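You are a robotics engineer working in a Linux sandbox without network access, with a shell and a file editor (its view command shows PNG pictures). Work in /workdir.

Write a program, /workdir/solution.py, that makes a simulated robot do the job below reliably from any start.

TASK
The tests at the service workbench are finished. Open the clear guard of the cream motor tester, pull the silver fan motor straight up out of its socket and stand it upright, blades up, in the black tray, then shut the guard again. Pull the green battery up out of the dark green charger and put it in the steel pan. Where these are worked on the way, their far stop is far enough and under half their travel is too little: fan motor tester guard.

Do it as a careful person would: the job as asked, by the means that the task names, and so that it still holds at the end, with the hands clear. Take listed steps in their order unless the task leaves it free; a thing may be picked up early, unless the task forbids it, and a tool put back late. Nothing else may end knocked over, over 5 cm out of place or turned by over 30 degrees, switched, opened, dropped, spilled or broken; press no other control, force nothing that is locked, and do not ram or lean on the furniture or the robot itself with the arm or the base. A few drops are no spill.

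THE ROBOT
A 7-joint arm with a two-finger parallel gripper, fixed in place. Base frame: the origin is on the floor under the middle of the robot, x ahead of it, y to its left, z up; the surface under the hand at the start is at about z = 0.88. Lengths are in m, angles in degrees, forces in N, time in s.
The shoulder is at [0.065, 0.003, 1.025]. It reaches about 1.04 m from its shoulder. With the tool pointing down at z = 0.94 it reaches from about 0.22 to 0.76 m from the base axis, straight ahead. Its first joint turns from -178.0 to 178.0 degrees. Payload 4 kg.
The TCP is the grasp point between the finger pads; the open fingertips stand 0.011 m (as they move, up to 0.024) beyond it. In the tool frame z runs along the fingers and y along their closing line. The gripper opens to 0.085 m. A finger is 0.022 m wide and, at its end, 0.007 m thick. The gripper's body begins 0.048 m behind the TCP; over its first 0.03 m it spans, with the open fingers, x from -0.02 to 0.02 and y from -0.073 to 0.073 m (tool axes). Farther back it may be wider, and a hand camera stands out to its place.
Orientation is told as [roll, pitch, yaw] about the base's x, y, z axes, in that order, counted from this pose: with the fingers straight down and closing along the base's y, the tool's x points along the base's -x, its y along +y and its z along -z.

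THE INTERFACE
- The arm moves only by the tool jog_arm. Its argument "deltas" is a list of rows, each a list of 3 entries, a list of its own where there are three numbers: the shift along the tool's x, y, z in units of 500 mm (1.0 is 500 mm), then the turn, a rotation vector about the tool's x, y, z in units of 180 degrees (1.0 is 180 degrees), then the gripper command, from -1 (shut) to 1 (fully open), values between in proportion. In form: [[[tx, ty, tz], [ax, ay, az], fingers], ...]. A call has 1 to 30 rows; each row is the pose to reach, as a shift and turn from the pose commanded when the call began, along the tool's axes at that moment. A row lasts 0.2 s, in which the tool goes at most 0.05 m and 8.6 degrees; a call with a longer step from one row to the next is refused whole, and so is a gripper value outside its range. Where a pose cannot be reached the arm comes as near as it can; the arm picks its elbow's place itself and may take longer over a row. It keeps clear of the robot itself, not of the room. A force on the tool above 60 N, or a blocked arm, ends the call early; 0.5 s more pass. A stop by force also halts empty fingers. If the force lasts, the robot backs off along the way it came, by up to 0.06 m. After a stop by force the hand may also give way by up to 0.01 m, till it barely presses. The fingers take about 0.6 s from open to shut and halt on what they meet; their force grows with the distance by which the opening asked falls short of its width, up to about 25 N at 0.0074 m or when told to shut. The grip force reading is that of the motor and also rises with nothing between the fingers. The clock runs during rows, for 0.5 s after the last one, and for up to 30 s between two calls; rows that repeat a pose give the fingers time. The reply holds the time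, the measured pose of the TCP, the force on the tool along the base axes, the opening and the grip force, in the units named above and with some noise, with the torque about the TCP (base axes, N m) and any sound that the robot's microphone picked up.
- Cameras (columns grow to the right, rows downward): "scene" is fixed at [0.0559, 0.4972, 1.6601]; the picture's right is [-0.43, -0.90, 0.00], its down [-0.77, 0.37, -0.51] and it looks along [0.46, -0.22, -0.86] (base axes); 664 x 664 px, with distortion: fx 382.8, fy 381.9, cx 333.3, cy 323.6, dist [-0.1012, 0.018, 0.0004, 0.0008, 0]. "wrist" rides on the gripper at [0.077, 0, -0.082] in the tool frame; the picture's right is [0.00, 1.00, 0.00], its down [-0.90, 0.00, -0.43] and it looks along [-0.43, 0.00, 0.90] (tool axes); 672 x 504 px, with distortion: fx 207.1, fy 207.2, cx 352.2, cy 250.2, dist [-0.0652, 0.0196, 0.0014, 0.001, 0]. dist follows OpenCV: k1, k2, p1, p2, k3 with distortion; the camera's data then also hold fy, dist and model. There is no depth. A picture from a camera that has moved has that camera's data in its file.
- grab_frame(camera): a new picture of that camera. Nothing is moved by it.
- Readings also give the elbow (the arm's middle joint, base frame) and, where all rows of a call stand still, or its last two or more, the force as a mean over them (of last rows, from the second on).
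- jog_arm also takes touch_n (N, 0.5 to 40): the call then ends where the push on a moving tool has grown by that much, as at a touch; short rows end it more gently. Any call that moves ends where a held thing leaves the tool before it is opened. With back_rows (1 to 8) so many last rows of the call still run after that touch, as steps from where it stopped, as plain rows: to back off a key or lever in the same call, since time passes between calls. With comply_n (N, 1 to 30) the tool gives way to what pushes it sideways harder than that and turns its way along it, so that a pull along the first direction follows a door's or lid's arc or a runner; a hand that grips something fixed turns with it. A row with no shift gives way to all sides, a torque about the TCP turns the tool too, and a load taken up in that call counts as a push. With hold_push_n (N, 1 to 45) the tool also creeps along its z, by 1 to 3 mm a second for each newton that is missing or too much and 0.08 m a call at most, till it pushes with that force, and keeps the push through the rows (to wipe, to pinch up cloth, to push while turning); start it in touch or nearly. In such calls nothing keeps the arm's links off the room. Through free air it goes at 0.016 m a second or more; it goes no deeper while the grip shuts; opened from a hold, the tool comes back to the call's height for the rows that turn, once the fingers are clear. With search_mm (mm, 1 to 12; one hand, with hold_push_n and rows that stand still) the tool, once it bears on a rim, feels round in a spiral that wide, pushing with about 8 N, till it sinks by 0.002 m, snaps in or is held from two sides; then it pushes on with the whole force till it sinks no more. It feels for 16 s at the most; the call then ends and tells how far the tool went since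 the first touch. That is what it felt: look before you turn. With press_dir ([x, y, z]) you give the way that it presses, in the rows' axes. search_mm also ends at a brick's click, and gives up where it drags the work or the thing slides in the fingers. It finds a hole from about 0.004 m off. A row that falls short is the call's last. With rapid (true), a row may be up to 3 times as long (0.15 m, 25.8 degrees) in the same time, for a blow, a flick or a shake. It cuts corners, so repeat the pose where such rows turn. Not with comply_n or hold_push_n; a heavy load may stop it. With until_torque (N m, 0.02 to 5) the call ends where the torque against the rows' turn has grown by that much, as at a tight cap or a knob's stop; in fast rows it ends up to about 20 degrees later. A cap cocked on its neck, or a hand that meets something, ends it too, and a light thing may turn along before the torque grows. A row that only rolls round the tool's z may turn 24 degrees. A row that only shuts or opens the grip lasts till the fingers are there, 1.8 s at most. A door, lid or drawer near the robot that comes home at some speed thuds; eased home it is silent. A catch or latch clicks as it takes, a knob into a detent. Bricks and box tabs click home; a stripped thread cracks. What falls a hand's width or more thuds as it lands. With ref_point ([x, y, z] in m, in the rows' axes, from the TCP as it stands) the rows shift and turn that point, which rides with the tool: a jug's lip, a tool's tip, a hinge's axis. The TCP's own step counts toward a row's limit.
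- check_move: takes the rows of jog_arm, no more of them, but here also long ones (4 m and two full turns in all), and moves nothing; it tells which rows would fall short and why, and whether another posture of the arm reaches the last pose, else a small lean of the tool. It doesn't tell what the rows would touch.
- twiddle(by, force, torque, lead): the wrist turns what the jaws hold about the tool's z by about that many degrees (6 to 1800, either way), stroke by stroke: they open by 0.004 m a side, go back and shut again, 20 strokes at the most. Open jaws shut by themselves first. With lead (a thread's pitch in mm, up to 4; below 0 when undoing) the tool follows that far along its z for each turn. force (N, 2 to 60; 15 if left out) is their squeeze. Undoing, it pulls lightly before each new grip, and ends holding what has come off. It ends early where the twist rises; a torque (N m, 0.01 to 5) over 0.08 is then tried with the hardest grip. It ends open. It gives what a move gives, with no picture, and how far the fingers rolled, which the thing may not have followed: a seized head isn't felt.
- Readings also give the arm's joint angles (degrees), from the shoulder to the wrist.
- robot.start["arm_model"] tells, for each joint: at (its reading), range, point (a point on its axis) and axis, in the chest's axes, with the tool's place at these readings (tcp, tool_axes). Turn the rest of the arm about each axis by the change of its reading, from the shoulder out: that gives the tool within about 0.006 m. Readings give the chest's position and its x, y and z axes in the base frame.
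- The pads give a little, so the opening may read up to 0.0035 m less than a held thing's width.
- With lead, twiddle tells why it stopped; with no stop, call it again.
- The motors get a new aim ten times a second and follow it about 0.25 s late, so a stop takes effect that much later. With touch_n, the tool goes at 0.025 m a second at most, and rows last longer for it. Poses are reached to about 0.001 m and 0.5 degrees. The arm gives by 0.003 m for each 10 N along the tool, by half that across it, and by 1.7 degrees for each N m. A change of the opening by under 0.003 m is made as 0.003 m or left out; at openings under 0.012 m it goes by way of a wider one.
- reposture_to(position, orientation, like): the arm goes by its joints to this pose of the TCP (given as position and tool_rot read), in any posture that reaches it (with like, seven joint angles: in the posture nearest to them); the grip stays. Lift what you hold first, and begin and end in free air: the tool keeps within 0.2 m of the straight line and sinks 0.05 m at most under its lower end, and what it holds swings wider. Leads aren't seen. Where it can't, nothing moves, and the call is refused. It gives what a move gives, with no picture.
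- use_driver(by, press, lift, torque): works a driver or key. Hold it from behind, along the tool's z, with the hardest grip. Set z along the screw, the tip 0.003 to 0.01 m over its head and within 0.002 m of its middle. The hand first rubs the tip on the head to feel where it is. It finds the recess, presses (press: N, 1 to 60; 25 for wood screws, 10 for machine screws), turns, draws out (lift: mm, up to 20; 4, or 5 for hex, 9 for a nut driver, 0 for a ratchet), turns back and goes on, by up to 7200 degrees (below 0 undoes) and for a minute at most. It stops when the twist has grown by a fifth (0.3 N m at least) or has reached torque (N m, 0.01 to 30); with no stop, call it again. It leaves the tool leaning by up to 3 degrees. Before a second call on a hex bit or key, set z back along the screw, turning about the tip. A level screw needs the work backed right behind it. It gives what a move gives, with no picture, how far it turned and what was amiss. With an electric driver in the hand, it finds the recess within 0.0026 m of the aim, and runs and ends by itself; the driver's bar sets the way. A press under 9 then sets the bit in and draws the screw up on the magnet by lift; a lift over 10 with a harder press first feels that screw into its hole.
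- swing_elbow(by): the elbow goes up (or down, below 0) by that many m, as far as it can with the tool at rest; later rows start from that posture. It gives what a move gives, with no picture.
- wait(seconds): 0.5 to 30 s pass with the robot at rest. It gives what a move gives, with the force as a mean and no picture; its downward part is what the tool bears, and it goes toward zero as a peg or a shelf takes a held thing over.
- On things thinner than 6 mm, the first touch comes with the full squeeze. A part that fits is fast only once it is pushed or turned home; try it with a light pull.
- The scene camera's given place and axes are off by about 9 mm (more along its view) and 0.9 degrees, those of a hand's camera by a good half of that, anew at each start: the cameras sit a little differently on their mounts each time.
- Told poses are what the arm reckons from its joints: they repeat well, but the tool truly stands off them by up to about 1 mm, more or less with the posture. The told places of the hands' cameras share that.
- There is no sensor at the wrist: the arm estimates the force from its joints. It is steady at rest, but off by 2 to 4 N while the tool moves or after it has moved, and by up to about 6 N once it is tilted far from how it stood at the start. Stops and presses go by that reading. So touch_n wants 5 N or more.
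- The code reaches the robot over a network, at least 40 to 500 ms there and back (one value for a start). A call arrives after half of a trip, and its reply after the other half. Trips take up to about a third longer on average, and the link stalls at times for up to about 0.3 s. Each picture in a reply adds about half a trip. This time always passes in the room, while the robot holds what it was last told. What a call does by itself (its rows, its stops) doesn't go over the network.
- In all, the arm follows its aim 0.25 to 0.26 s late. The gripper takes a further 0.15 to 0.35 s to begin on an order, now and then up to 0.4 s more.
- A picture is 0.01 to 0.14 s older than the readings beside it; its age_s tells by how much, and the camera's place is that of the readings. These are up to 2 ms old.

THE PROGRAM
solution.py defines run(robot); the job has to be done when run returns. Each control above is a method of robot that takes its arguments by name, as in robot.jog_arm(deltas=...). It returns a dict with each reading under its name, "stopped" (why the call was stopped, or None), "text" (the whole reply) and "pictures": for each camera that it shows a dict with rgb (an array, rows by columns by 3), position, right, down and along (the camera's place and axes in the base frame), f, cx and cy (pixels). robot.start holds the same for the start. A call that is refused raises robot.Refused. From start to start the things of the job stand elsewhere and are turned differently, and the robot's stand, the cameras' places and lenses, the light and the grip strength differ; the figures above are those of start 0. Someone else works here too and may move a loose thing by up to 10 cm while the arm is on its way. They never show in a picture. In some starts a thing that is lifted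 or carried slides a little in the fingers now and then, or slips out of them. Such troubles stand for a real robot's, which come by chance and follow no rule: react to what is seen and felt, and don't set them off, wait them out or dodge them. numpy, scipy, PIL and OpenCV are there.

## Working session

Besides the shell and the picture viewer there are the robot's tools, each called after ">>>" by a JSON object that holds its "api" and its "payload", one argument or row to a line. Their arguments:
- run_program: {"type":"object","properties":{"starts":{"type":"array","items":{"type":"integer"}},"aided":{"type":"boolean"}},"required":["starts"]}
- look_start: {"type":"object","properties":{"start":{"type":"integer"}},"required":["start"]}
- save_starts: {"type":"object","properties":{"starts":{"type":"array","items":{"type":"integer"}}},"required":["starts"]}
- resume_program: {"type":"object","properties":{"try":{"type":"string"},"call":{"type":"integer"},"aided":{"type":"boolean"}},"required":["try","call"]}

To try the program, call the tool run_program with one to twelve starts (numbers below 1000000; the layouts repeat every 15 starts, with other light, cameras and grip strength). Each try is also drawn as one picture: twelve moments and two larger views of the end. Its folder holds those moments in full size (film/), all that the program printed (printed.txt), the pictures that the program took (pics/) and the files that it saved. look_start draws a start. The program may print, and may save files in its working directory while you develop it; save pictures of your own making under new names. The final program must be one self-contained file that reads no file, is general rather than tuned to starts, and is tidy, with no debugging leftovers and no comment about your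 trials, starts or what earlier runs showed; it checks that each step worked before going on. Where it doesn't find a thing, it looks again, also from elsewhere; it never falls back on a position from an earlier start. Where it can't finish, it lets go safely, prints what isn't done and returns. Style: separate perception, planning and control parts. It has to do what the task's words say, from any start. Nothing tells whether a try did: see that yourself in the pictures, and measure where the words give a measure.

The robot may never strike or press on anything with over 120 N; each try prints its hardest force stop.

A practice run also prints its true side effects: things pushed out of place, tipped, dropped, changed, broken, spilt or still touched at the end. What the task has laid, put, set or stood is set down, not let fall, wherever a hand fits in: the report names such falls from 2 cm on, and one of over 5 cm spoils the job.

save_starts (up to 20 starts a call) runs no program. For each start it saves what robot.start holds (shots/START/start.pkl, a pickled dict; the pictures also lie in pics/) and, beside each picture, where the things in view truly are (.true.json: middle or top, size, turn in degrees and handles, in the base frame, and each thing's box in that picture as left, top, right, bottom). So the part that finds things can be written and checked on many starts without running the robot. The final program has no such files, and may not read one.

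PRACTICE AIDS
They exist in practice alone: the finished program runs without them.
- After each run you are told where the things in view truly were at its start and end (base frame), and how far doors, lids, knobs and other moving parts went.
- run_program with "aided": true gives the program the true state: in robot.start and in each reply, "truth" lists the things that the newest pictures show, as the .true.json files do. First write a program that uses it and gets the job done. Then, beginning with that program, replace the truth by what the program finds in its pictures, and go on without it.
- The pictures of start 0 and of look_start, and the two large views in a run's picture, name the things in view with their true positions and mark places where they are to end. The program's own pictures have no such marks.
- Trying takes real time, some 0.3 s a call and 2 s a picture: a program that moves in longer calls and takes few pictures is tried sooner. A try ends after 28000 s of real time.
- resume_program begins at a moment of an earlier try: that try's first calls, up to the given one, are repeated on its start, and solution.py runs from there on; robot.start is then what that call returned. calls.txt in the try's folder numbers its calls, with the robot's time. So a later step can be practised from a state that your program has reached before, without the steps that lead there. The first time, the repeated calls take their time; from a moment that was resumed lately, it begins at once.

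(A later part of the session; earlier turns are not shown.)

```bash
cd /workdir && cat src/p3_control.py && cat dev/mk.sh dev/ed.py dev/log.py dev/lg.sh
```

```text
# ======================================================================================
# Control
# ======================================================================================

READING_ZERO = np.diag([-1.0, 1.0, -1.0])


class Arm:
    """Sends tool poses to the robot and keeps track of what is commanded."""

    def __init__(self, robot):
        self.robot = robot
        self.width = FULL_OPENING
        self._take(robot.start)

    def _take(self, reply, commanded=None):
        self.reply = reply
        turn = Rotation.from_euler("xyz", reply["tool_rot"], degrees=True).as_matrix()
        self.pose = Frame(np.array(reply["position"]), turn @ READING_ZERO)
        self.commanded = commanded or self.pose
        self.joints = np.array(reply["joint angles"])
        self.opening = reply["opening"]

    def _send(self, poses, bound=False, **manner):
        """Run one row for each pose. True if the last one was reached without a stop."""
        base, fingers = self.commanded, 2 * self.width / FULL_OPENING - 1
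        rows = [[(base.local(f.p) / 0.5).tolist(), (base.turn_to(f) / 180).tolist(), fingers] for f in poses]
        try:
            reply = self.robot.jog_arm(deltas=rows, **manner)
        except self.robot.Refused as refusal:
            raise Unfinished(f"the robot refused a move: {refusal}") from refusal
        done = not reply["stopped"] and "out of reach" not in reply["text"]
        self._take(reply, poses[-1] if done and bound else None)
        return done

    def follow(self, poses, step=0.03, bound=False, **manner):
        """Pass through the poses, easing in and out. bound: the hand holds a fixed thing."""
        way = [self.commanded] + list(poses)
        legs = [max(np.linalg.norm(b.p - a.p) / step, np.linalg.norm(a.turn_to(b)) / 7, 1e-6)
                for a, b in zip(way, way[1:])]
        marks = np.concatenate([[0], np.cumsum(legs)])
        speeds = np.ones(int(np.ceil(marks[-1])) + 1)
        speeds[[0, -1]] = 0.5
        places = np.interp(np.cumsum(speeds) / speeds.sum() * marks[-1], marks, np.arange(len(way)))
        leg = np.minimum(places.astype(int), len(legs) - 1)
        rows = [way[k].towards(way[k + 1], place - k) for k, place in zip(leg, places)]
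        calls = np.array_split(np.arange(len(rows)), int(np.ceil(len(rows) / 30)))
        return all(self._send([rows[i] for i in call], bound, **manner) for call in calls)

    def feel(self, pose, force=7.0):
        """Creep to the pose. True if something was touched on the way."""
        return not self.follow([pose], step=0.004, touch_n=force)

    def set_fingers(self, width, bound=False):
        self.width = width
        self._send([self.commanded], bound)

    def holds(self, width):
        return self.width == 0 and abs(self.opening - width) < 0.007

    def has_lost(self, width):
        return self.opening < width - 0.012 or "left the tool" in (self.reply["stopped"] or "")

    def lower(self, landing):
        """Lower a held thing until it bears on something; an early touch counts once it is felt twice."""
        while True:
            before = self.pose
            touched = self.feel(landing.shifted(-0.012 * Z), 6.0)
            if not touched or self.pose.distance(before) < 0.005 or self.pose.p[2] < landing.p[2] + 0.005:
                return

    def reposture(self, pose, joints):
        """Go to the pose by the joints. False if the robot finds no way there."""
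        angles = Rotation.from_matrix(pose.R @ READING_ZERO).as_euler("xyz", degrees=True)
        try:
            reply = self.robot.reposture_to(position=pose.p.tolist(), orientation=angles.tolist(), like=joints.tolist())
        except self.robot.Refused:
            return False
        self._take(reply)
        require(not reply["stopped"], "the arm was stopped")
        return True

    def rest(self):
        self._take(self.robot.wait(seconds=0.5), self.commanded)


cd /workdir; cat src/p0_common.py src/p1_perception.py src/p2_planning.py src/p3_control.py src/p4_job.py dev/log.py "$@" > solution.py; python -c "import solution"
P0='/workdir/src/p0_common.py';P1='/workdir/src/p1_perception.py';P2='/workdir/src/p2_planning.py';P3='/workdir/src/p3_control.py';P4='/workdir/src/p4_job.py';L='/workdir/dev/log.py'
def sub(path, old, new):
    s=open(path).read()
    assert s.count(old)==1,(path,old,s.count(old))
    open(path,'w').write(s.replace(old,new))
def between(path, a, b, new):
    s=open(path).read()
    i=s.index(a); j=s.index(b,i)
    open(path,'w').write(s[:i]+new+s[j:])


# ---- development logging ----
np.set_printoptions(precision=3,suppress=True,linewidth=200)
_ST={}
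def _log(*a):
    with open('log.txt','a') as f: print('t%.0f'%_ST['job'].arm.reply['time'] if 'job' in _ST and hasattr(_ST['job'],'arm') else '',*a,file=f)
def _fmt(x):
    if isinstance(x,Frame): return '(%s y%.1f t%.1f)'%(x.p,x.yaw,x.tilt)
    if isinstance(x,(str,float,int,bool,np.ndarray)) or x is None: return str(x)[:40]
    if isinstance(x,(list,tuple)): return '[%d]'%len(x)
    return type(x).__name__
def _wrap(cls,name,extra=lambda s:'',args=True):
    f=getattr(cls,name)
    def g(s,*a,**k):
        if cls is Job: _ST['job']=s
        try: r=f(s,*a,**k)
        except Unfinished as e: _log(name,'RAISED',e); raise
        _log(name,*map(_fmt,a if args else ()),'->',_fmt(r),extra(s)); return r
    setattr(cls,name,g)
_quality=quality
def quality(m,v,p):
    _ST['q'],_ST['raw']=_quality(m,v,p),p
    return _ST['q']
for _n in('find_level','find_loose','find_near'): _wrap(Eyes,_n,lambda s:'q%.2f'%_ST['q']+(' raw'+_fmt(_ST['raw']))*bool(_ST['q']<.57)+' pic%d'%_ST.get('pic',0))
_wrap(Eyes,'guard_angle',lambda s:'q%.2f'%_ST['q'],False)
_wrap(Eyes,'motor_grip',lambda s:'q%.2f'%_ST['q'],False); _wrap(Eyes,'calibrate_hand',lambda s:s.hand_camera.offset)
for _n in('__init__','carry_to_pan','measure_swing','set_down','let_go','take','carry','seek','motor_stands','battery_lies'): _wrap(Job,_n,lambda s:'op %.4f tcp %s'%(s.arm.opening,s.arm.pose.p))
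_wrap(Arm,'lower',lambda s:s.pose.p)
_wrap(Planner,'route',args=False)
_c=Planner.choose
def _choose(s,*a,**k):
    try: o,q=_c(s,*a,**k)
    except Unfinished as e: _log('choose RAISED',e,len(a[0])); raise
    if len(o.poses)>12: _log('choose cost %.2f n%d'%(o.cost,len(a[0])))
    return o,q
Planner.choose=_choose
_t=Arm._take
def _take(s,r,c=None):
    _t(s,r,c)
    x=[l for l in r.get('text','').split('\n') if 'sound' in l or 'hear' in l or 'out of reach' in l]
    if r.get('stopped') or x: _log('  stop:',str(r.get('stopped'))[:70],x,s.pose.p,'op',s.opening,r['force'])
Arm._take=_take
for _n in('hand_view','scene_view'):
    def _mk(f):
        def g(s,*a): _ST['pic']=_ST.get('pic',0)+1; return f(s,*a)
        return g
    setattr(Eyes,_n,_mk(getattr(Eyes,_n)))
_r=Arm.reposture
def _rep(s,p,j):
    r=_r(s,p,j)
    if not r: _log('REFUSED',s.joints,'->',j,s.pose.p,p.p)
    return r
Arm.reposture=_rep
cd /workdir; cut -c1-150 $(ls -d runs/* | tail -1)/log.txt | grep -v "route\|__init__\|choose cost\|motor_grip\|was ask"
```

```bash
cd /workdir && cat src/p1_perception.py
```

```text
# ======================================================================================
# Perception
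# ======================================================================================

# Warmth, greenness and lightness, as log ratios to the bench's wood: usual values and spreads.
COLOURS = {
    "wood": ((0.0, 0.0, 0.0), (0.20, 0.08, 0.55)),
    "cream": ((-0.46, 0.0, 0.45), (0.17, 0.08, 0.35)),
    "steel": ((-0.52, -0.03, 0.10), (0.17, 0.06, 0.65)),
    "matt black": ((-0.42, -0.03, -0.90), (0.22, 0.09, 0.75)),
    "glossy black": ((-0.56, -0.04, -1.00), (0.22, 0.09, 1.30)),
    "display": ((-0.70, 0.25, -2.00), (0.45, 0.40, 0.80)),
    "key": ((-0.75, 0.55, 0.10), (0.50, 0.35, 0.60)),
    "charger": ((-0.55, 0.08, -0.75), (0.20, 0.075, 0.55)),
    "battery": ((-0.61, 0.11, -0.35), (0.20, 0.055, 0.65)),
    "hub": ((-0.47, -0.03, -0.65), (0.22, 0.09, 0.90)),
    "silver": ((-0.50, -0.03, 0.05), (0.28, 0.10, 1.40)),
}
BLURS = (1.0, 2.0, 3.5)
FINGERTIP_ROW, PALM_ROW = 280, 385

# Which of x, y, z and the turns about them are unknown.
FIXED = np.zeros(6)
ON_A_LEVEL = np.array([1.0, 1, 0, 0, 0, 1])
UPRIGHT = np.array([1.0, 1, 1, 0, 0, 1])
UNTURNED = np.array([1.0, 1, 1, 0, 0, 0])
BETWEEN_PADS = np.array([1.0, 0, 1, 0, 1, 0])
ANYHOW = np.ones(6)


@dataclass
class Model:
    """What a thing looks like, sampled in its own frame."""
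    edges: np.ndarray    # rows of a point, a direction and the normals of the two faces there
    patches: np.ndarray  # rows of a point, a normal and the index of a colour

    def __add__(self, other):
        return Model(np.vstack([self.edges, other.edges]), np.vstack([self.patches, other.patches]))

    def placed(self, frame):
        edges, patches = self.edges @ frame.R.T, self.patches.copy()
        edges[:, 0] += frame.p
        patches[:, :3], patches[:, 3:6] = frame.at(patches[:, :3]), patches[:, 3:6] @ frame.R.T
        return Model(edges, patches)

    def where(self, test):
        return Model(self.edges[test(self.edges[:, 0])], self.patches[test(self.patches[:, :3])])

    @property
    def middle(self):
        return self.edges[:, 0].mean(axis=0)

    @property
    def radius(self):
        return np.linalg.norm(self.edges[:, 0] - self.middle, axis=1).mean()


def rectangle(x0, x1, y0, y1, z):
    return np.array([[x0, y0, z], [x1, y0, z], [x1, y1, z], [x0, y1, z]])


def centred(length, width, z):
    return rectangle(-length / 2, length / 2, -width / 2, width / 2, z)


def circle(radius, z, count=10):
    return np.array([rot(Z, 360 * k / count) @ [radius, 0, z] for k in range(count)])


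def spread_over(corners, counts):
    """A grid of points inside a four-sided face."""
    u, v = [part.reshape(-1, 1) for part in np.meshgrid(*[(np.arange(n) + 0.5) / n for n in counts])]
    a, b, c, d = corners
    return (1 - v) * (a + u * (b - a)) + v * (d + u * (c - d))


def painted(points, colour, normal=Z):
    rows = [[*point, *normal, list(COLOURS).index(colour)] for point in points]
    return Model(np.empty((0, 4, 3)), np.array(rows))


def along_sides(corners, ends, normals, others, spacing, rounding):
    """Edge points between each corner and its end, short of the rounded part at both."""
    rows = []
    for a, b, normal, other in zip(*np.broadcast_arrays(corners, ends, normals, others)):
        length = np.linalg.norm(b - a)
        count = round((length - 2 * rounding) / spacing)
        for place in rounding + (np.arange(count) + 0.5) / max(count, 1) * (length - 2 * rounding):
            rows.append([a + place / length * (b - a), (b - a) / length, normal, other])
    return Model(np.reshape(rows, (-1, 4, 3)), np.empty((0, 7)))


def outline(top, bottom=None, spacing=0.012, rounding=0.0):
    """The edges of a convex solid between two level polygons, or of one flat polygon."""
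    after = np.roll(top, -1, axis=0)
    if bottom is None:
        return along_sides(top, after, Z, -Z, spacing, rounding)
    sides = np.cross(after - top, top - bottom)
    sides /= np.linalg.norm(sides, axis=1, keepdims=True)
    return (along_sides(top, after, sides, Z, spacing, rounding)
            + along_sides(bottom, np.roll(bottom, -1, axis=0), sides, -Z, spacing, rounding)
            + along_sides(top, bottom, sides, np.roll(sides, 1, axis=0), spacing, rounding))


def block(x0, x1, y0, y1, z0, z1, colour, counts, spacing=0.012):
    top = rectangle(x0, x1, y0, y1, z1)
    return outline(top, top - (z1 - z0) * Z if z1 > z0 else None, spacing) + painted(spread_over(top, counts), colour)


def rounded_box(middle, size, radius, colour, spacing=0.008):
    """A box with rounded edges; it is a rod where it is just two radii wide and high."""
    inner, parts = np.array(size) / 2 - radius, []
    for along, half in zip(np.eye(3), inner):
        for angle in range(15, 360 * (half > 0), 30):
            out = rot(along, angle) @ np.roll(along, 1)
            point = np.sign(out.round(6)) * inner + radius * out
            normals = rot(along, -15) @ out, rot(along, 15) @ out
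            parts.append(along_sides([point - half * along], point + half * along, *normals, spacing, 0.0))
    for axis, side in itertools.product(range(3), (-1, 1)):
        points = spread_over(np.roll(centred(2, 2, side), axis + 1, axis=1) * inner, (3, 3))
        parts.append(painted(np.unique(points, axis=0), colour, side * np.eye(3)[axis]))
    return sum(parts[1:], parts[0]).placed(BASE.shifted(middle))


def motor_solid(motor):
    return motor.at(CORNERS * MOTOR_SIZE + MOTOR_SIZE[2] / 2 * Z)


def battery_solid(battery):
    return battery.at(CORNERS * BATTERY_SIZE * 1.1)


def surroundings(length, width):
    corners = centred(length, width, 0.0)
    return painted(np.linspace(corners, np.roll(corners, 1, axis=0), 4, endpoint=False).reshape(-1, 3), "wood")


def tester_model():
    top = rectangle(-0.2092, 0.129, -0.129, 0.129, DECK_Z - 0.002)
    deck = outline(top, top * [1, 1, 0], 0.016, 0.012)
    return (deck.where(lambda p: (p[:, 0] < 0.1) & (p[:, 2] > 0.04))
            + painted(spread_over(rectangle(-0.203, -0.187, -0.125, 0.125, DECK_Z), (1, 8)), "cream")
            + painted(spread_over(rectangle(-0.155, -0.06, -0.12, 0.12, DECK_Z), (2, 6)), "cream")
            + block(-0.1835, -0.1562, 0.011, 0.1093, DECK_Z + 0.001, DECK_Z + 0.001, "display", (2, 6), 0.007)
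            + block(-0.1795, -0.160, -0.060, -0.0205, DECK_Z + 0.001, DECK_Z + 0.006, "key", (2, 3), 0.008)
            + block(-0.188, -0.153, -0.111, -0.0897, DECK_Z + 0.002, DECK_Z + 0.008, "key", (3, 2), 0.008))


def handle_model():
    width = HANDLE_THICKNESS
    model = rounded_box(HANDLE, (width, 0.087, width), width / 2, "matt black")
    for y in (-0.05, 0.05):
        model += rounded_box(HANDLE + [0.02, y, 0], (0.031, width, width), width / 2, "matt black", 0.005)
    return model


def charger_model():
    top = rectangle(-0.108, 0.058, -0.167, 0.046, BAY_Z)
    model = outline(top, top - BAY_Z * Z, 0.016, 0.008) + painted(spread_over(top, (4, 6)), "charger")
    model += block(-0.064, -0.029, -0.162, -0.141, BAY_Z + 0.002, BAY_Z + 0.008, "key", (3, 2), 0.008)
    for y in (0.0037, -0.0763):
        model += block(-0.095, -0.076, y - 0.023, y + 0.023, BAY_Z, BAY_Z, "display", (1, 3), 0.008)
    return model + surroundings(0.21, 0.26).placed(Frame.upright(-0.025, -0.06, 0, 0))


def tray_model():
    rim = centred(0.156, 0.110, TRAY_SIZE[2])
    return (outline(rim, centred(0.150, 0.104, 0), 0.008, 0.012)
            + painted(spread_over(rim, (7, 5)), "glossy black") + surroundings(0.21, 0.165))


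def pan_model():
    rim = centred(0.251, 0.171, PAN_SIZE[2])
    return (outline(rim, spacing=0.012, rounding=0.02)
            + outline(centred(0.235, 0.155, PAN_SIZE[2]), spacing=0.024, rounding=0.02)
            + painted(spread_over(rim, (7, 5)), "steel") + surroundings(0.31, 0.23))


def battery_model():
    """About the battery's middle; its top bears print and its bottom contacts."""
    half = BATTERY_SIZE / 2
    top = centred(*BATTERY_SIZE[:2] - 0.001, half[2] - 0.001)
    model = outline(top, top * [1, 1, -1], 0.008, 0.005)
    for axis, side in itertools.product(range(3), (-1, 1)):
        points = spread_over(np.roll(centred(2, 2, side), axis + 1, axis=1) * half, (6, 6) if axis == 2 else (3, 3))
        model += painted(points[(axis < 2) | (np.abs(points[:, 1]) > 0.018)], "battery", side * np.eye(3)[axis])
    return model


def fan_model():
    """The hub and the blades, in the motor's frame, which lies under its middle."""
    model = outline(circle(0.014, 0.008), circle(0.014, -0.008), 0.008) + painted(circle(0.007, 0.008), "hub")
    for out in circle(1, 0):
        model += painted([0.014 * out + 0.004 * Z, 0.014 * out - 0.004 * Z], "hub", out)
    blade = block(0.016, 0.062, -0.014, 0.014, 0.0, 0.0, "silver", (3, 2), 0.009).where(lambda p: p[:, 0] > 0.02)
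    for k in range(5):
        model += blade.placed(BASE.spun(72 * k))
    return model.placed(BASE.shifted(FAN_Z * Z))


FAN, MOTOR_BODY = fan_model(), rounded_box(MOTOR_SIZE[2] / 2 * Z, MOTOR_SIZE, 0.006, "silver")
MODELS = {"tester": tester_model(), "handle": handle_model(), "charger": charger_model(), "tray": tray_model(),
          "pan": pan_model(), "battery": battery_model(), "motor": MOTOR_BODY + FAN}
LEAST_QUALITY = {"tester": 0.42, "handle": 0.55, "charger": 0.42, "tray": 0.57, "pan": 0.55, "battery": 0.45,
                 "motor": 0.5}


class Camera:
    """Holds how a camera sits off the place that is told for it, and how it renders colours."""

    def __init__(self, shift, turn):
        self.doubt = np.array([shift, shift, 2 * shift, *np.radians([turn] * 3)])
        self.offset = np.zeros(6)
        self.tones = np.empty((0, 3), np.float32)

    def wood_tone(self, tones):
        """The tone of the bench, which is the warmest large surface in these tones and all before."""
        self.tones = np.vstack([self.tones, tones[tones[:, 2] > 3.6]])
        warmth = self.tones[:, 0]
        return np.median(self.tones[warmth > np.percentile(warmth, 90) - 0.18], axis=0)


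class View:
    """An undistorted picture with maps of its colours and edges."""

    def __init__(self, picture, camera, lowest_row=None):
        self.camera = camera
        axes = np.array([picture["right"], picture["down"], picture["along"]]).T
        self.told = Frame(np.array(picture["position"]), Rotation.from_matrix(axes).as_matrix())
        lens = np.array([[picture["f"], 0, picture["cx"]], [0, picture["fy"], picture["cy"]], [0, 0, 1]])
        self.lens = lens + [[0, 0, 30], [0, 0, 30], [0, 0, 0]]
        height, width = picture["rgb"].shape[:2]
        x, y = cv2.initUndistortRectifyMap(lens, np.array(picture["dist"]), None, self.lens,
                                           (width + 60, height + 60), cv2.CV_32FC1)
        seen = (x > 2) & (x < width - 3) & (y > 2) & (y < (lowest_row or height - 3))
        seen[[0, -1]], seen[:, [0, -1]] = False, False
        self.seen = seen[..., None].astype(np.float32)
        self.rgb = cv2.remap(picture["rgb"].astype(np.float32), x, y, cv2.INTER_LINEAR,
                             borderMode=cv2.BORDER_REPLICATE)
        self.colours = self._colour_maps()
        self.gradient, self.edges = self._edge_maps()

    def _colour_maps(self):
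        red, green, blue = np.log(cv2.GaussianBlur(self.rgb, (0, 0), 1.0) + 8).transpose(2, 0, 1)
        tone = np.dstack([red - blue, green - (red + blue) / 2, green])
        tone -= self.camera.wood_tone(tone[::8, ::8][self.seen[::8, ::8, 0] > 0])
        maps = [1 / (1 + (((tone - np.float32(usual)) / np.float32(spread)) ** 2).sum(axis=2) ** 2 / 2)
                for usual, spread in COLOURS.values()]
        return (2 * np.dstack(maps) - 1) * self.seen

    def _edge_maps(self):
        """The gradient of each channel, and edge directions as doubled angles at several blurs."""
        soft = cv2.GaussianBlur(np.sqrt(self.rgb + 8), (0, 0), 0.8)
        gx, gy = (cv2.Sobel(soft, -1, dx, 1 - dx, scale=1 / 8) * self.seen for dx in (1, 0))
        doubled = np.dstack([(gy * gy - gx * gx).sum(axis=2), -2 * (gx * gy).sum(axis=2)])
        doubled /= np.linalg.norm(doubled, axis=2, keepdims=True) + 0.06
        return np.stack([gx, gy], axis=3), [cv2.GaussianBlur(doubled, (0, 0), blur) * blur ** 0.6 * self.seen
                                            for blur in BLURS]

    def without(self, solids):
        """The same view with convex solids, each given by its corners, left out of it."""
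        view = copy.copy(self)
        view.seen = self.seen.copy()
        for corners in solids:
            hull = cv2.convexHull(np.int32(np.clip(self.project(corners), -4000, 4000) + 0.5))
            cv2.fillConvexPoly(view.seen, hull, 0)
            cv2.polylines(view.seen, [hull], True, 0, 4)
        view.colours, view.gradient = self.colours * view.seen, self.gradient * view.seen[..., None]
        view.edges = [edges * view.seen for edges in self.edges]
        return view

    def relative_to(self, frame):
        view = copy.copy(self)
        view.told = frame.inverse() @ self.told
        return view

    def frame(self, change=0.0):
        offset = self.camera.offset + change
        return self.told @ Frame(offset[:3], Rotation.from_rotvec(offset[3:]).as_matrix())

    def project(self, points, change=0.0):
        ray = self.frame(change).local(points) @ self.lens.T
        return ray[..., :2] / np.maximum(ray[..., 2:], 0.01)

    def beside_ray(self, point, aim):
        """How far the point lies beside the line of sight to aim."""
        eye = self.frame().p
        return np.linalg.norm(np.cross(point - eye, aim - eye)) / np.linalg.norm(aim - eye)

    def _pixels(self, rays):
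        depth = np.maximum(rays[:, 2], 0.01)
        u, v = rays[:, 0] / depth, rays[:, 1] / depth
        height, width = self.seen.shape[:2]
        index = np.clip(v + 0.5, 0, height - 1).astype(int) * width + np.clip(u + 0.5, 0, width - 1).astype(int)
        return u, v, index * (rays[:, 2] > 0.01)

    def in_sight(self, model, pose):
        """The share of the model that the picture shows."""
        rays = self.frame().local(pose.at(model.edges[:, 0])) @ self.lens.T
        share = self.seen.reshape(-1)[self._pixels(rays)[2]].mean()
        return share * facing(model.patches, pose.local(self.frame().p)[None]).any()

    def rate(self, model, p, R, level=None):
        """How well the model's colours, and its edges at a level of blur, fit in many poses."""
        frame = self.frame()
        to_image = self.lens @ frame.R.T
        turn, shift = np.float32(to_image @ R), np.float32((p - frame.p) @ to_image.T)[..., None]
        eye = np.float32(np.einsum("nij,ni->nj", R, frame.p - p))
        points, colours = np.float32(model.patches[:, :3]), model.patches[:, 6].astype(int)
        shown = facing(model.patches, eye)
        index = self._pixels(turn @ points.T + shift)[2]
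        fit = self.colours.reshape(-1)[index * len(COLOURS) + colours]
        colour = (fit * shown).sum(axis=1) / np.maximum(shown.sum(axis=1), 1)
        if level is None:
            return colour
        points, directions = np.float32(model.edges[:, :2]).transpose(1, 0, 2)
        shown = prominence(model.edges, eye) * shown.any(axis=1, keepdims=True)
        u, v, index = self._pixels(turn @ points.T + shift)
        along = turn @ directions.T
        du, dv = along[:, 0] - u * along[:, 2], along[:, 1] - v * along[:, 2]
        edge = self.edges[level].reshape(-1, 2)[index]
        fit = (edge[..., 0] * (du * du - dv * dv) + edge[..., 1] * 2 * du * dv) / (du * du + dv * dv + 1e-9)
        extent = np.maximum(shown.sum(axis=1), 1)  # poses that show more of the model count for more
        return (colour + (fit * shown).sum(axis=1) / np.sqrt(extent * extent.max())) / 2

    def nearest_edges(self, model, pose, reach):
        """For the outline's points: the normals in the picture, the edges' pixels and their trust."""
        edges = model.edges[prominence(model.edges, pose.local(self.frame().p)[None])[0] > 0.15]
        pixels = self.project(pose.at(edges[:, 0]))
        normals = (self.project(pose.at(edges[:, 0] + 0.001 * edges[:, 1])) - pixels) @ [[0, 1], [-1, 0]]
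        normals /= np.linalg.norm(normals, axis=1, keepdims=True) + 1e-9
        steps = np.arange(-reach, reach + 0.1, 0.25)
        line = np.float32(pixels[:, None] + steps[:, None] * normals[:, None])
        gradient = np.stack([cv2.remap(self.gradient[..., k].copy(), line, None, cv2.INTER_CUBIC)
                             for k in (0, 1)], axis=3)
        strength = np.linalg.norm((gradient * normals[:, None, None]).sum(axis=3), axis=2)
        peak = strength > np.maximum(np.roll(strength, 1, axis=1), np.roll(strength, -1, axis=1))
        peak[:, [0, -1]] = False
        best = np.argmax(strength * peak / (1 + (steps / reach) ** 2), axis=1)
        found = (strength * peak)[np.arange(len(best)), best]
        return edges[:, 0], normals, line[np.arange(len(best)), best], found ** 2 / (found ** 2 + 0.1)


def facing(patches, eyes):
    """Which patches each eye sees at more than a grazing angle."""
    heights = eyes @ patches[:, 3:6].T - (patches[:, :3] * patches[:, 3:6]).sum(axis=1)
    return heights > 0.3 * np.linalg.norm(eyes, axis=1, keepdims=True)


def prominence(edges, eyes):
    """How much of each edge each eye sees on the outline, where just one of its two faces is turned to it."""
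    first, second = (eyes @ edges[:, k].T - (edges[:, 0] * edges[:, k]).sum(axis=1) for k in (2, 3))
    scale = np.linalg.norm(eyes, axis=1, keepdims=True) * np.linalg.norm(edges[:, 2] - edges[:, 3], axis=1)
    return np.float32((first * second < 0) * np.abs(first - second) / scale)


def rate(model, views, p, R, level=None):
    parts = np.array_split(np.arange(len(p)), 1 + len(p) // 2000)
    return np.concatenate([np.mean([view.rate(model, p[k], R[k], level) for view in views], axis=0)
                           for k in parts])


def quality(model, views, pose):
    """How well the part of the model that is in sight fits; more than 0.5 is a good fit."""
    in_sight = np.mean([view.in_sight(model, pose) for view in views])
    return rate(model, views, pose.p[None], pose.R[None], 0)[0] / max(in_sight, 0.5)


def best_of(model, views, poses):
    p, R = np.array([f.p for f in poses]), np.array([f.R for f in poses])
    return int(np.argmax(rate(model, views, p, R, 0) + rate(model, views, p, R, 1)))


def climb(score, states, strides, random):
    """Climb from many states (rows of numbers) to the best one; score rates states at a level of blur."""
    rating, tries = score(states, 2), 4 * np.count_nonzero(strides)
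    for count, size, level in ((300, 8, 2), (200, 6, 2), (120, 5, 2), (70, 4, 1), (40, 3, 1), (25, 2, 1), (15, 2, 0),
                               (10, 1, 0), (10, 1, 0)):
        best = states[np.argsort(-rating)[:count]]
        steps = random.normal(size=(len(best), tries, len(strides))) * size * strides
        steps[:, 0] = 0
        states = (best[:, None] + steps).reshape(-1, len(strides))
        rating = score(states, level)
        winners = rating.reshape(-1, tries).argmax(axis=1) + tries * np.arange(len(best))
        states, rating = states[winners], rating[winners]
    return states[rating.argmax()]


def search(model, views, p, R, freedom, random):
    """The pose that fits the views best, starting from the most promising of many seed poses."""
    def poses(states):
        turns = Rotation.from_rotvec(states[..., 3:]).as_matrix()
        return states[..., :3] - turns @ model.middle, turns

    best = np.argsort(-rate(model, views, p, R))[:max(len(p) // 6, 20000)]
    seeds = np.c_[p[best] + R[best] @ model.middle, Rotation.from_matrix(R[best]).as_rotvec()]
    strides = 0.001 * freedom * np.repeat([1, 1 / model.radius], 3)
    return Frame(*poses(climb(lambda states, level: rate(model, views, *poses(states), level), seeds, strides, random)))


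def fit(views, matches, pose, freedom, camera, tolerance):
    """One robust least-squares step for a pose, and for a camera's offset, towards matched pixels."""
    def moved(change):
        return Frame(pose.p + change[:3], Rotation.from_rotvec(change[3:6]).as_matrix() @ pose.R)

    def misses(change):
        return np.concatenate([((view.project(moved(change).at(points), change[6:]) - pixels) * normals).sum(axis=1)
                               for view, (points, normals, pixels, _) in zip(views, matches)])

    doubt = np.concatenate([freedom * np.repeat([0.01, 0.1], 3), camera.doubt if camera else FIXED])
    free = np.flatnonzero(doubt)
    trust, miss = np.concatenate([match[3] for match in matches]), misses(np.zeros(12))
    slopes = np.array([(misses(1e-5 * np.eye(12)[k]) - miss) / 1e-5 for k in free]).T * doubt[free]
    so_far = np.concatenate([FIXED, camera.offset if camera else FIXED])[free] / doubt[free]
    step = np.zeros(len(free))
    for _ in range(4):
        weights = trust / (1 + ((miss + slopes @ step) / tolerance) ** 2)
        step = -np.linalg.solve(slopes.T * weights @ slopes + np.eye(len(free)), slopes.T * weights @ miss + so_far)
    change = np.zeros(12)
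    change[free] = step * doubt[free]
    if camera:
        camera.offset += change[6:]
    return moved(change)


def adjust(model, views, pose, freedom, camera=None):
    """Fit the pose to the edges to a fraction of a pixel, and with it a camera's offset."""
    for reach in (4, 3, 2, 2):
        pose = fit(views, [view.nearest_edges(model, pose, reach) for view in views], pose, freedom, camera, reach / 3)
    return pose


def adjust_motor(views, pose, freedom):
    """Like adjust, for the motor. Also gives its model, with the freely turning fan set as it is seen."""
    for _ in range(2):
        spin, turn = 2 * best_of(FAN, views, [pose.spun(angle) for angle in range(0, 72, 2)]), 0
        if freedom.all():
            blade = rectangle(0, FAN_RADIUS, -0.015, 0.015, FAN_Z)
            between = [view.without([pose.spun(spin + 72 * k).at(blade) for k in range(5)]) for view in views]
            turn = best_of(MOTOR_BODY, between, [pose.spun(angle) for angle in range(90)])
        fan = FAN.placed(BASE.spun(spin - turn))
        eyes = pose.local([view.frame().p for view in views]) - FAN_Z * Z
        from_above = (eyes[:, 2] > 0.4 * np.linalg.norm(eyes, axis=1)).all()
        pose = adjust(fan if from_above else MOTOR_BODY + fan, views, pose.spun(turn), freedom)
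    return pose, MOTOR_BODY + fan


def reconcile(sightings, pose, freedom):
    """Shift a camera and a pose until the points of each sighting appear in its view where they were sighted."""
    matches = []
    for view, points, sighted in sightings:
        matches.append((np.repeat(points, 2, axis=0), np.tile(np.eye(2), (len(points), 1)),
                        np.repeat(view.project(sighted), 2, axis=0), np.full(2 * len(points), 0.1)))
    views = [view for view, _, _ in sightings]
    for _ in range(2):
        pose = fit(views, matches, pose, freedom, views[0].camera, 5.0)
    return pose


class Eyes:
    """Takes pictures and finds the things in them. What is not found is given as None."""

    def __init__(self, robot):
        self.robot = robot
        self.hand_camera, self.scene_camera = Camera(0.005, 0.5), Camera(0.009, 0.9)
        self.random = np.random.default_rng(0)

    def first_views(self):
        pictures = self.robot.start["pictures"]
        return [View(pictures["scene"], self.scene_camera), View(pictures["wrist"], self.hand_camera, FINGERTIP_ROW)]

    def hand_view(self, lowest_row=FINGERTIP_ROW):
        return View(self.robot.grab_frame(camera="wrist")["pictures"]["wrist"], self.hand_camera, lowest_row)

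    def scene_view(self):
        return View(self.robot.grab_frame(camera="scene")["pictures"]["scene"], self.scene_camera)

    def _seeds(self, centre, radius, heights, count):
        """Upright poses scattered over a disc and a range of heights."""
        bearing, yaw = self.random.uniform(-np.pi, np.pi, (2, count))
        distance = radius * np.sqrt(self.random.random(count))
        p = np.c_[centre[0] + distance * np.cos(bearing), centre[1] + distance * np.sin(bearing),
                  self.random.uniform(*heights, count)]
        return p, Rotation.from_rotvec(yaw[:, None] * Z).as_matrix()

    def _best(self, name, views, seeds, freedom, leniency=0.0):
        model, pose = MODELS[name], search(MODELS[name], views, *seeds, freedom, self.random)
        if name == "motor":
            pose, model = adjust_motor(views, pose, freedom)
        else:
            pose = adjust(model, views, pose, freedom)
        return pose if quality(model, views, pose) > LEAST_QUALITY[name] - leniency else None

    def find_level(self, name, views, centre, radius, height=BENCH_Z, leniency=0.0):
        """A thing that stands level at a known height."""
        seeds = self._seeds(centre, radius, (height, height), int(10000 + 150000 * radius ** 2))
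        return self._best(name, views, seeds, ON_A_LEVEL, leniency)

    def find_loose(self, name, views, centre, radius):
        """A thing that may lie in any way, on the bench or on another thing."""
        p, R = self._seeds(centre, radius, (BENCH_Z + 0.02, BENCH_Z + 0.14), int(60000 + 2e6 * radius ** 2))
        tilts = self._seeds(Z, 1.0, (0, 0), len(p))[0] * self.random.choice([0.3, 1.8], (len(p), 1))
        R = Rotation.from_rotvec(tilts).as_matrix() @ R
        return self._best(name, views, (p - R @ MODELS[name].middle, R), ANYHOW)

    def find_near(self, name, views, pose, spread):
        """A thing that is about at the pose, but may be turned about its own z."""
        p, spin = self._seeds(pose.p, spread, pose.p[2] + np.array([-spread, spread]), 20000)
        tilts = Rotation.from_rotvec(self.random.normal(size=p.shape) * spread * 6).as_matrix()
        return self._best(name, views, (p, tilts @ pose.R @ spin), ANYHOW)

    def sees_at(self, name, view, pose):
        """Whether the view shows the thing where the pose says."""
        seen, middle = self.find_near(name, [view], pose, 0.01), MODELS[name].middle
        return bool(seen) and view.beside_ray(seen.at(middle), pose.at(middle)) < 0.018

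    def motor_grip(self, view, tool):
        """The tool's pose in the frame of the held motor, which can slide and swing between the pads."""
        def by_edges(model, p, R, level):
            return rate(model, views, p, R, level) - rate(model, views, p, R) / 2

        def score(states, level):
            distance, height, lean, spin = states.T[..., None]
            R = FINGERS_DOWN @ Rotation.from_rotvec(lean * Y, degrees=True).as_matrix()
            p, spun = R @ X * distance - R @ Z * height, R @ Rotation.from_rotvec(spin * Z, degrees=True).as_matrix()
            return by_edges(FAN, p, spun, level) + by_edges(MOTOR_BODY, p, R, level) / 2

        views = [view.relative_to(tool)]
        low, high = np.array([[0.020, 0.022, 55, 0], [0.054, 0.054, 140, 72]])
        state = climb(score, self.random.uniform(low, high, (20000, 4)), (high - low) / 160, self.random)
        pose, model = adjust_motor(views, facing_motor(*state[:3]).inverse(), BETWEEN_PADS)
        return pose.inverse() if quality(model, views, pose) > LEAST_QUALITY["motor"] - 0.1 else None

    def guard_angle(self, views, tester):
        model, angles = MODELS["handle"], np.arange(-3, GUARD_OPEN + 3, 0.25)
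        angle = angles[best_of(model, views, [swung(tester, angle) for angle in angles])]
        pose = adjust(model, views, swung(tester, angle), UNTURNED)
        return angle if quality(model, views, pose) > LEAST_QUALITY["handle"] else None

    def calibrate_hand(self, views, tester):
        """Correct the hand camera from views of the tester from several sides; gives the tester's pose."""
        model, sightings = MODELS["tester"] + MODELS["handle"], []
        points = model.edges[::8, 0]
        for view in views:
            p = tester.p + 0.012 * self.random.normal(size=(5000, 3))
            pose = search(model, [view], p, np.tile(tester.R, (len(p), 1, 1)), UPRIGHT, self.random)
            sightings.append((view, points, adjust(model, [view], pose, UPRIGHT).at(points)))
        tester = adjust(model, views, reconcile(sightings, tester, ON_A_LEVEL), ON_A_LEVEL, self.hand_camera)
        return tester if min(quality(model, [view], tester) for view in views) > 0.55 else None
```

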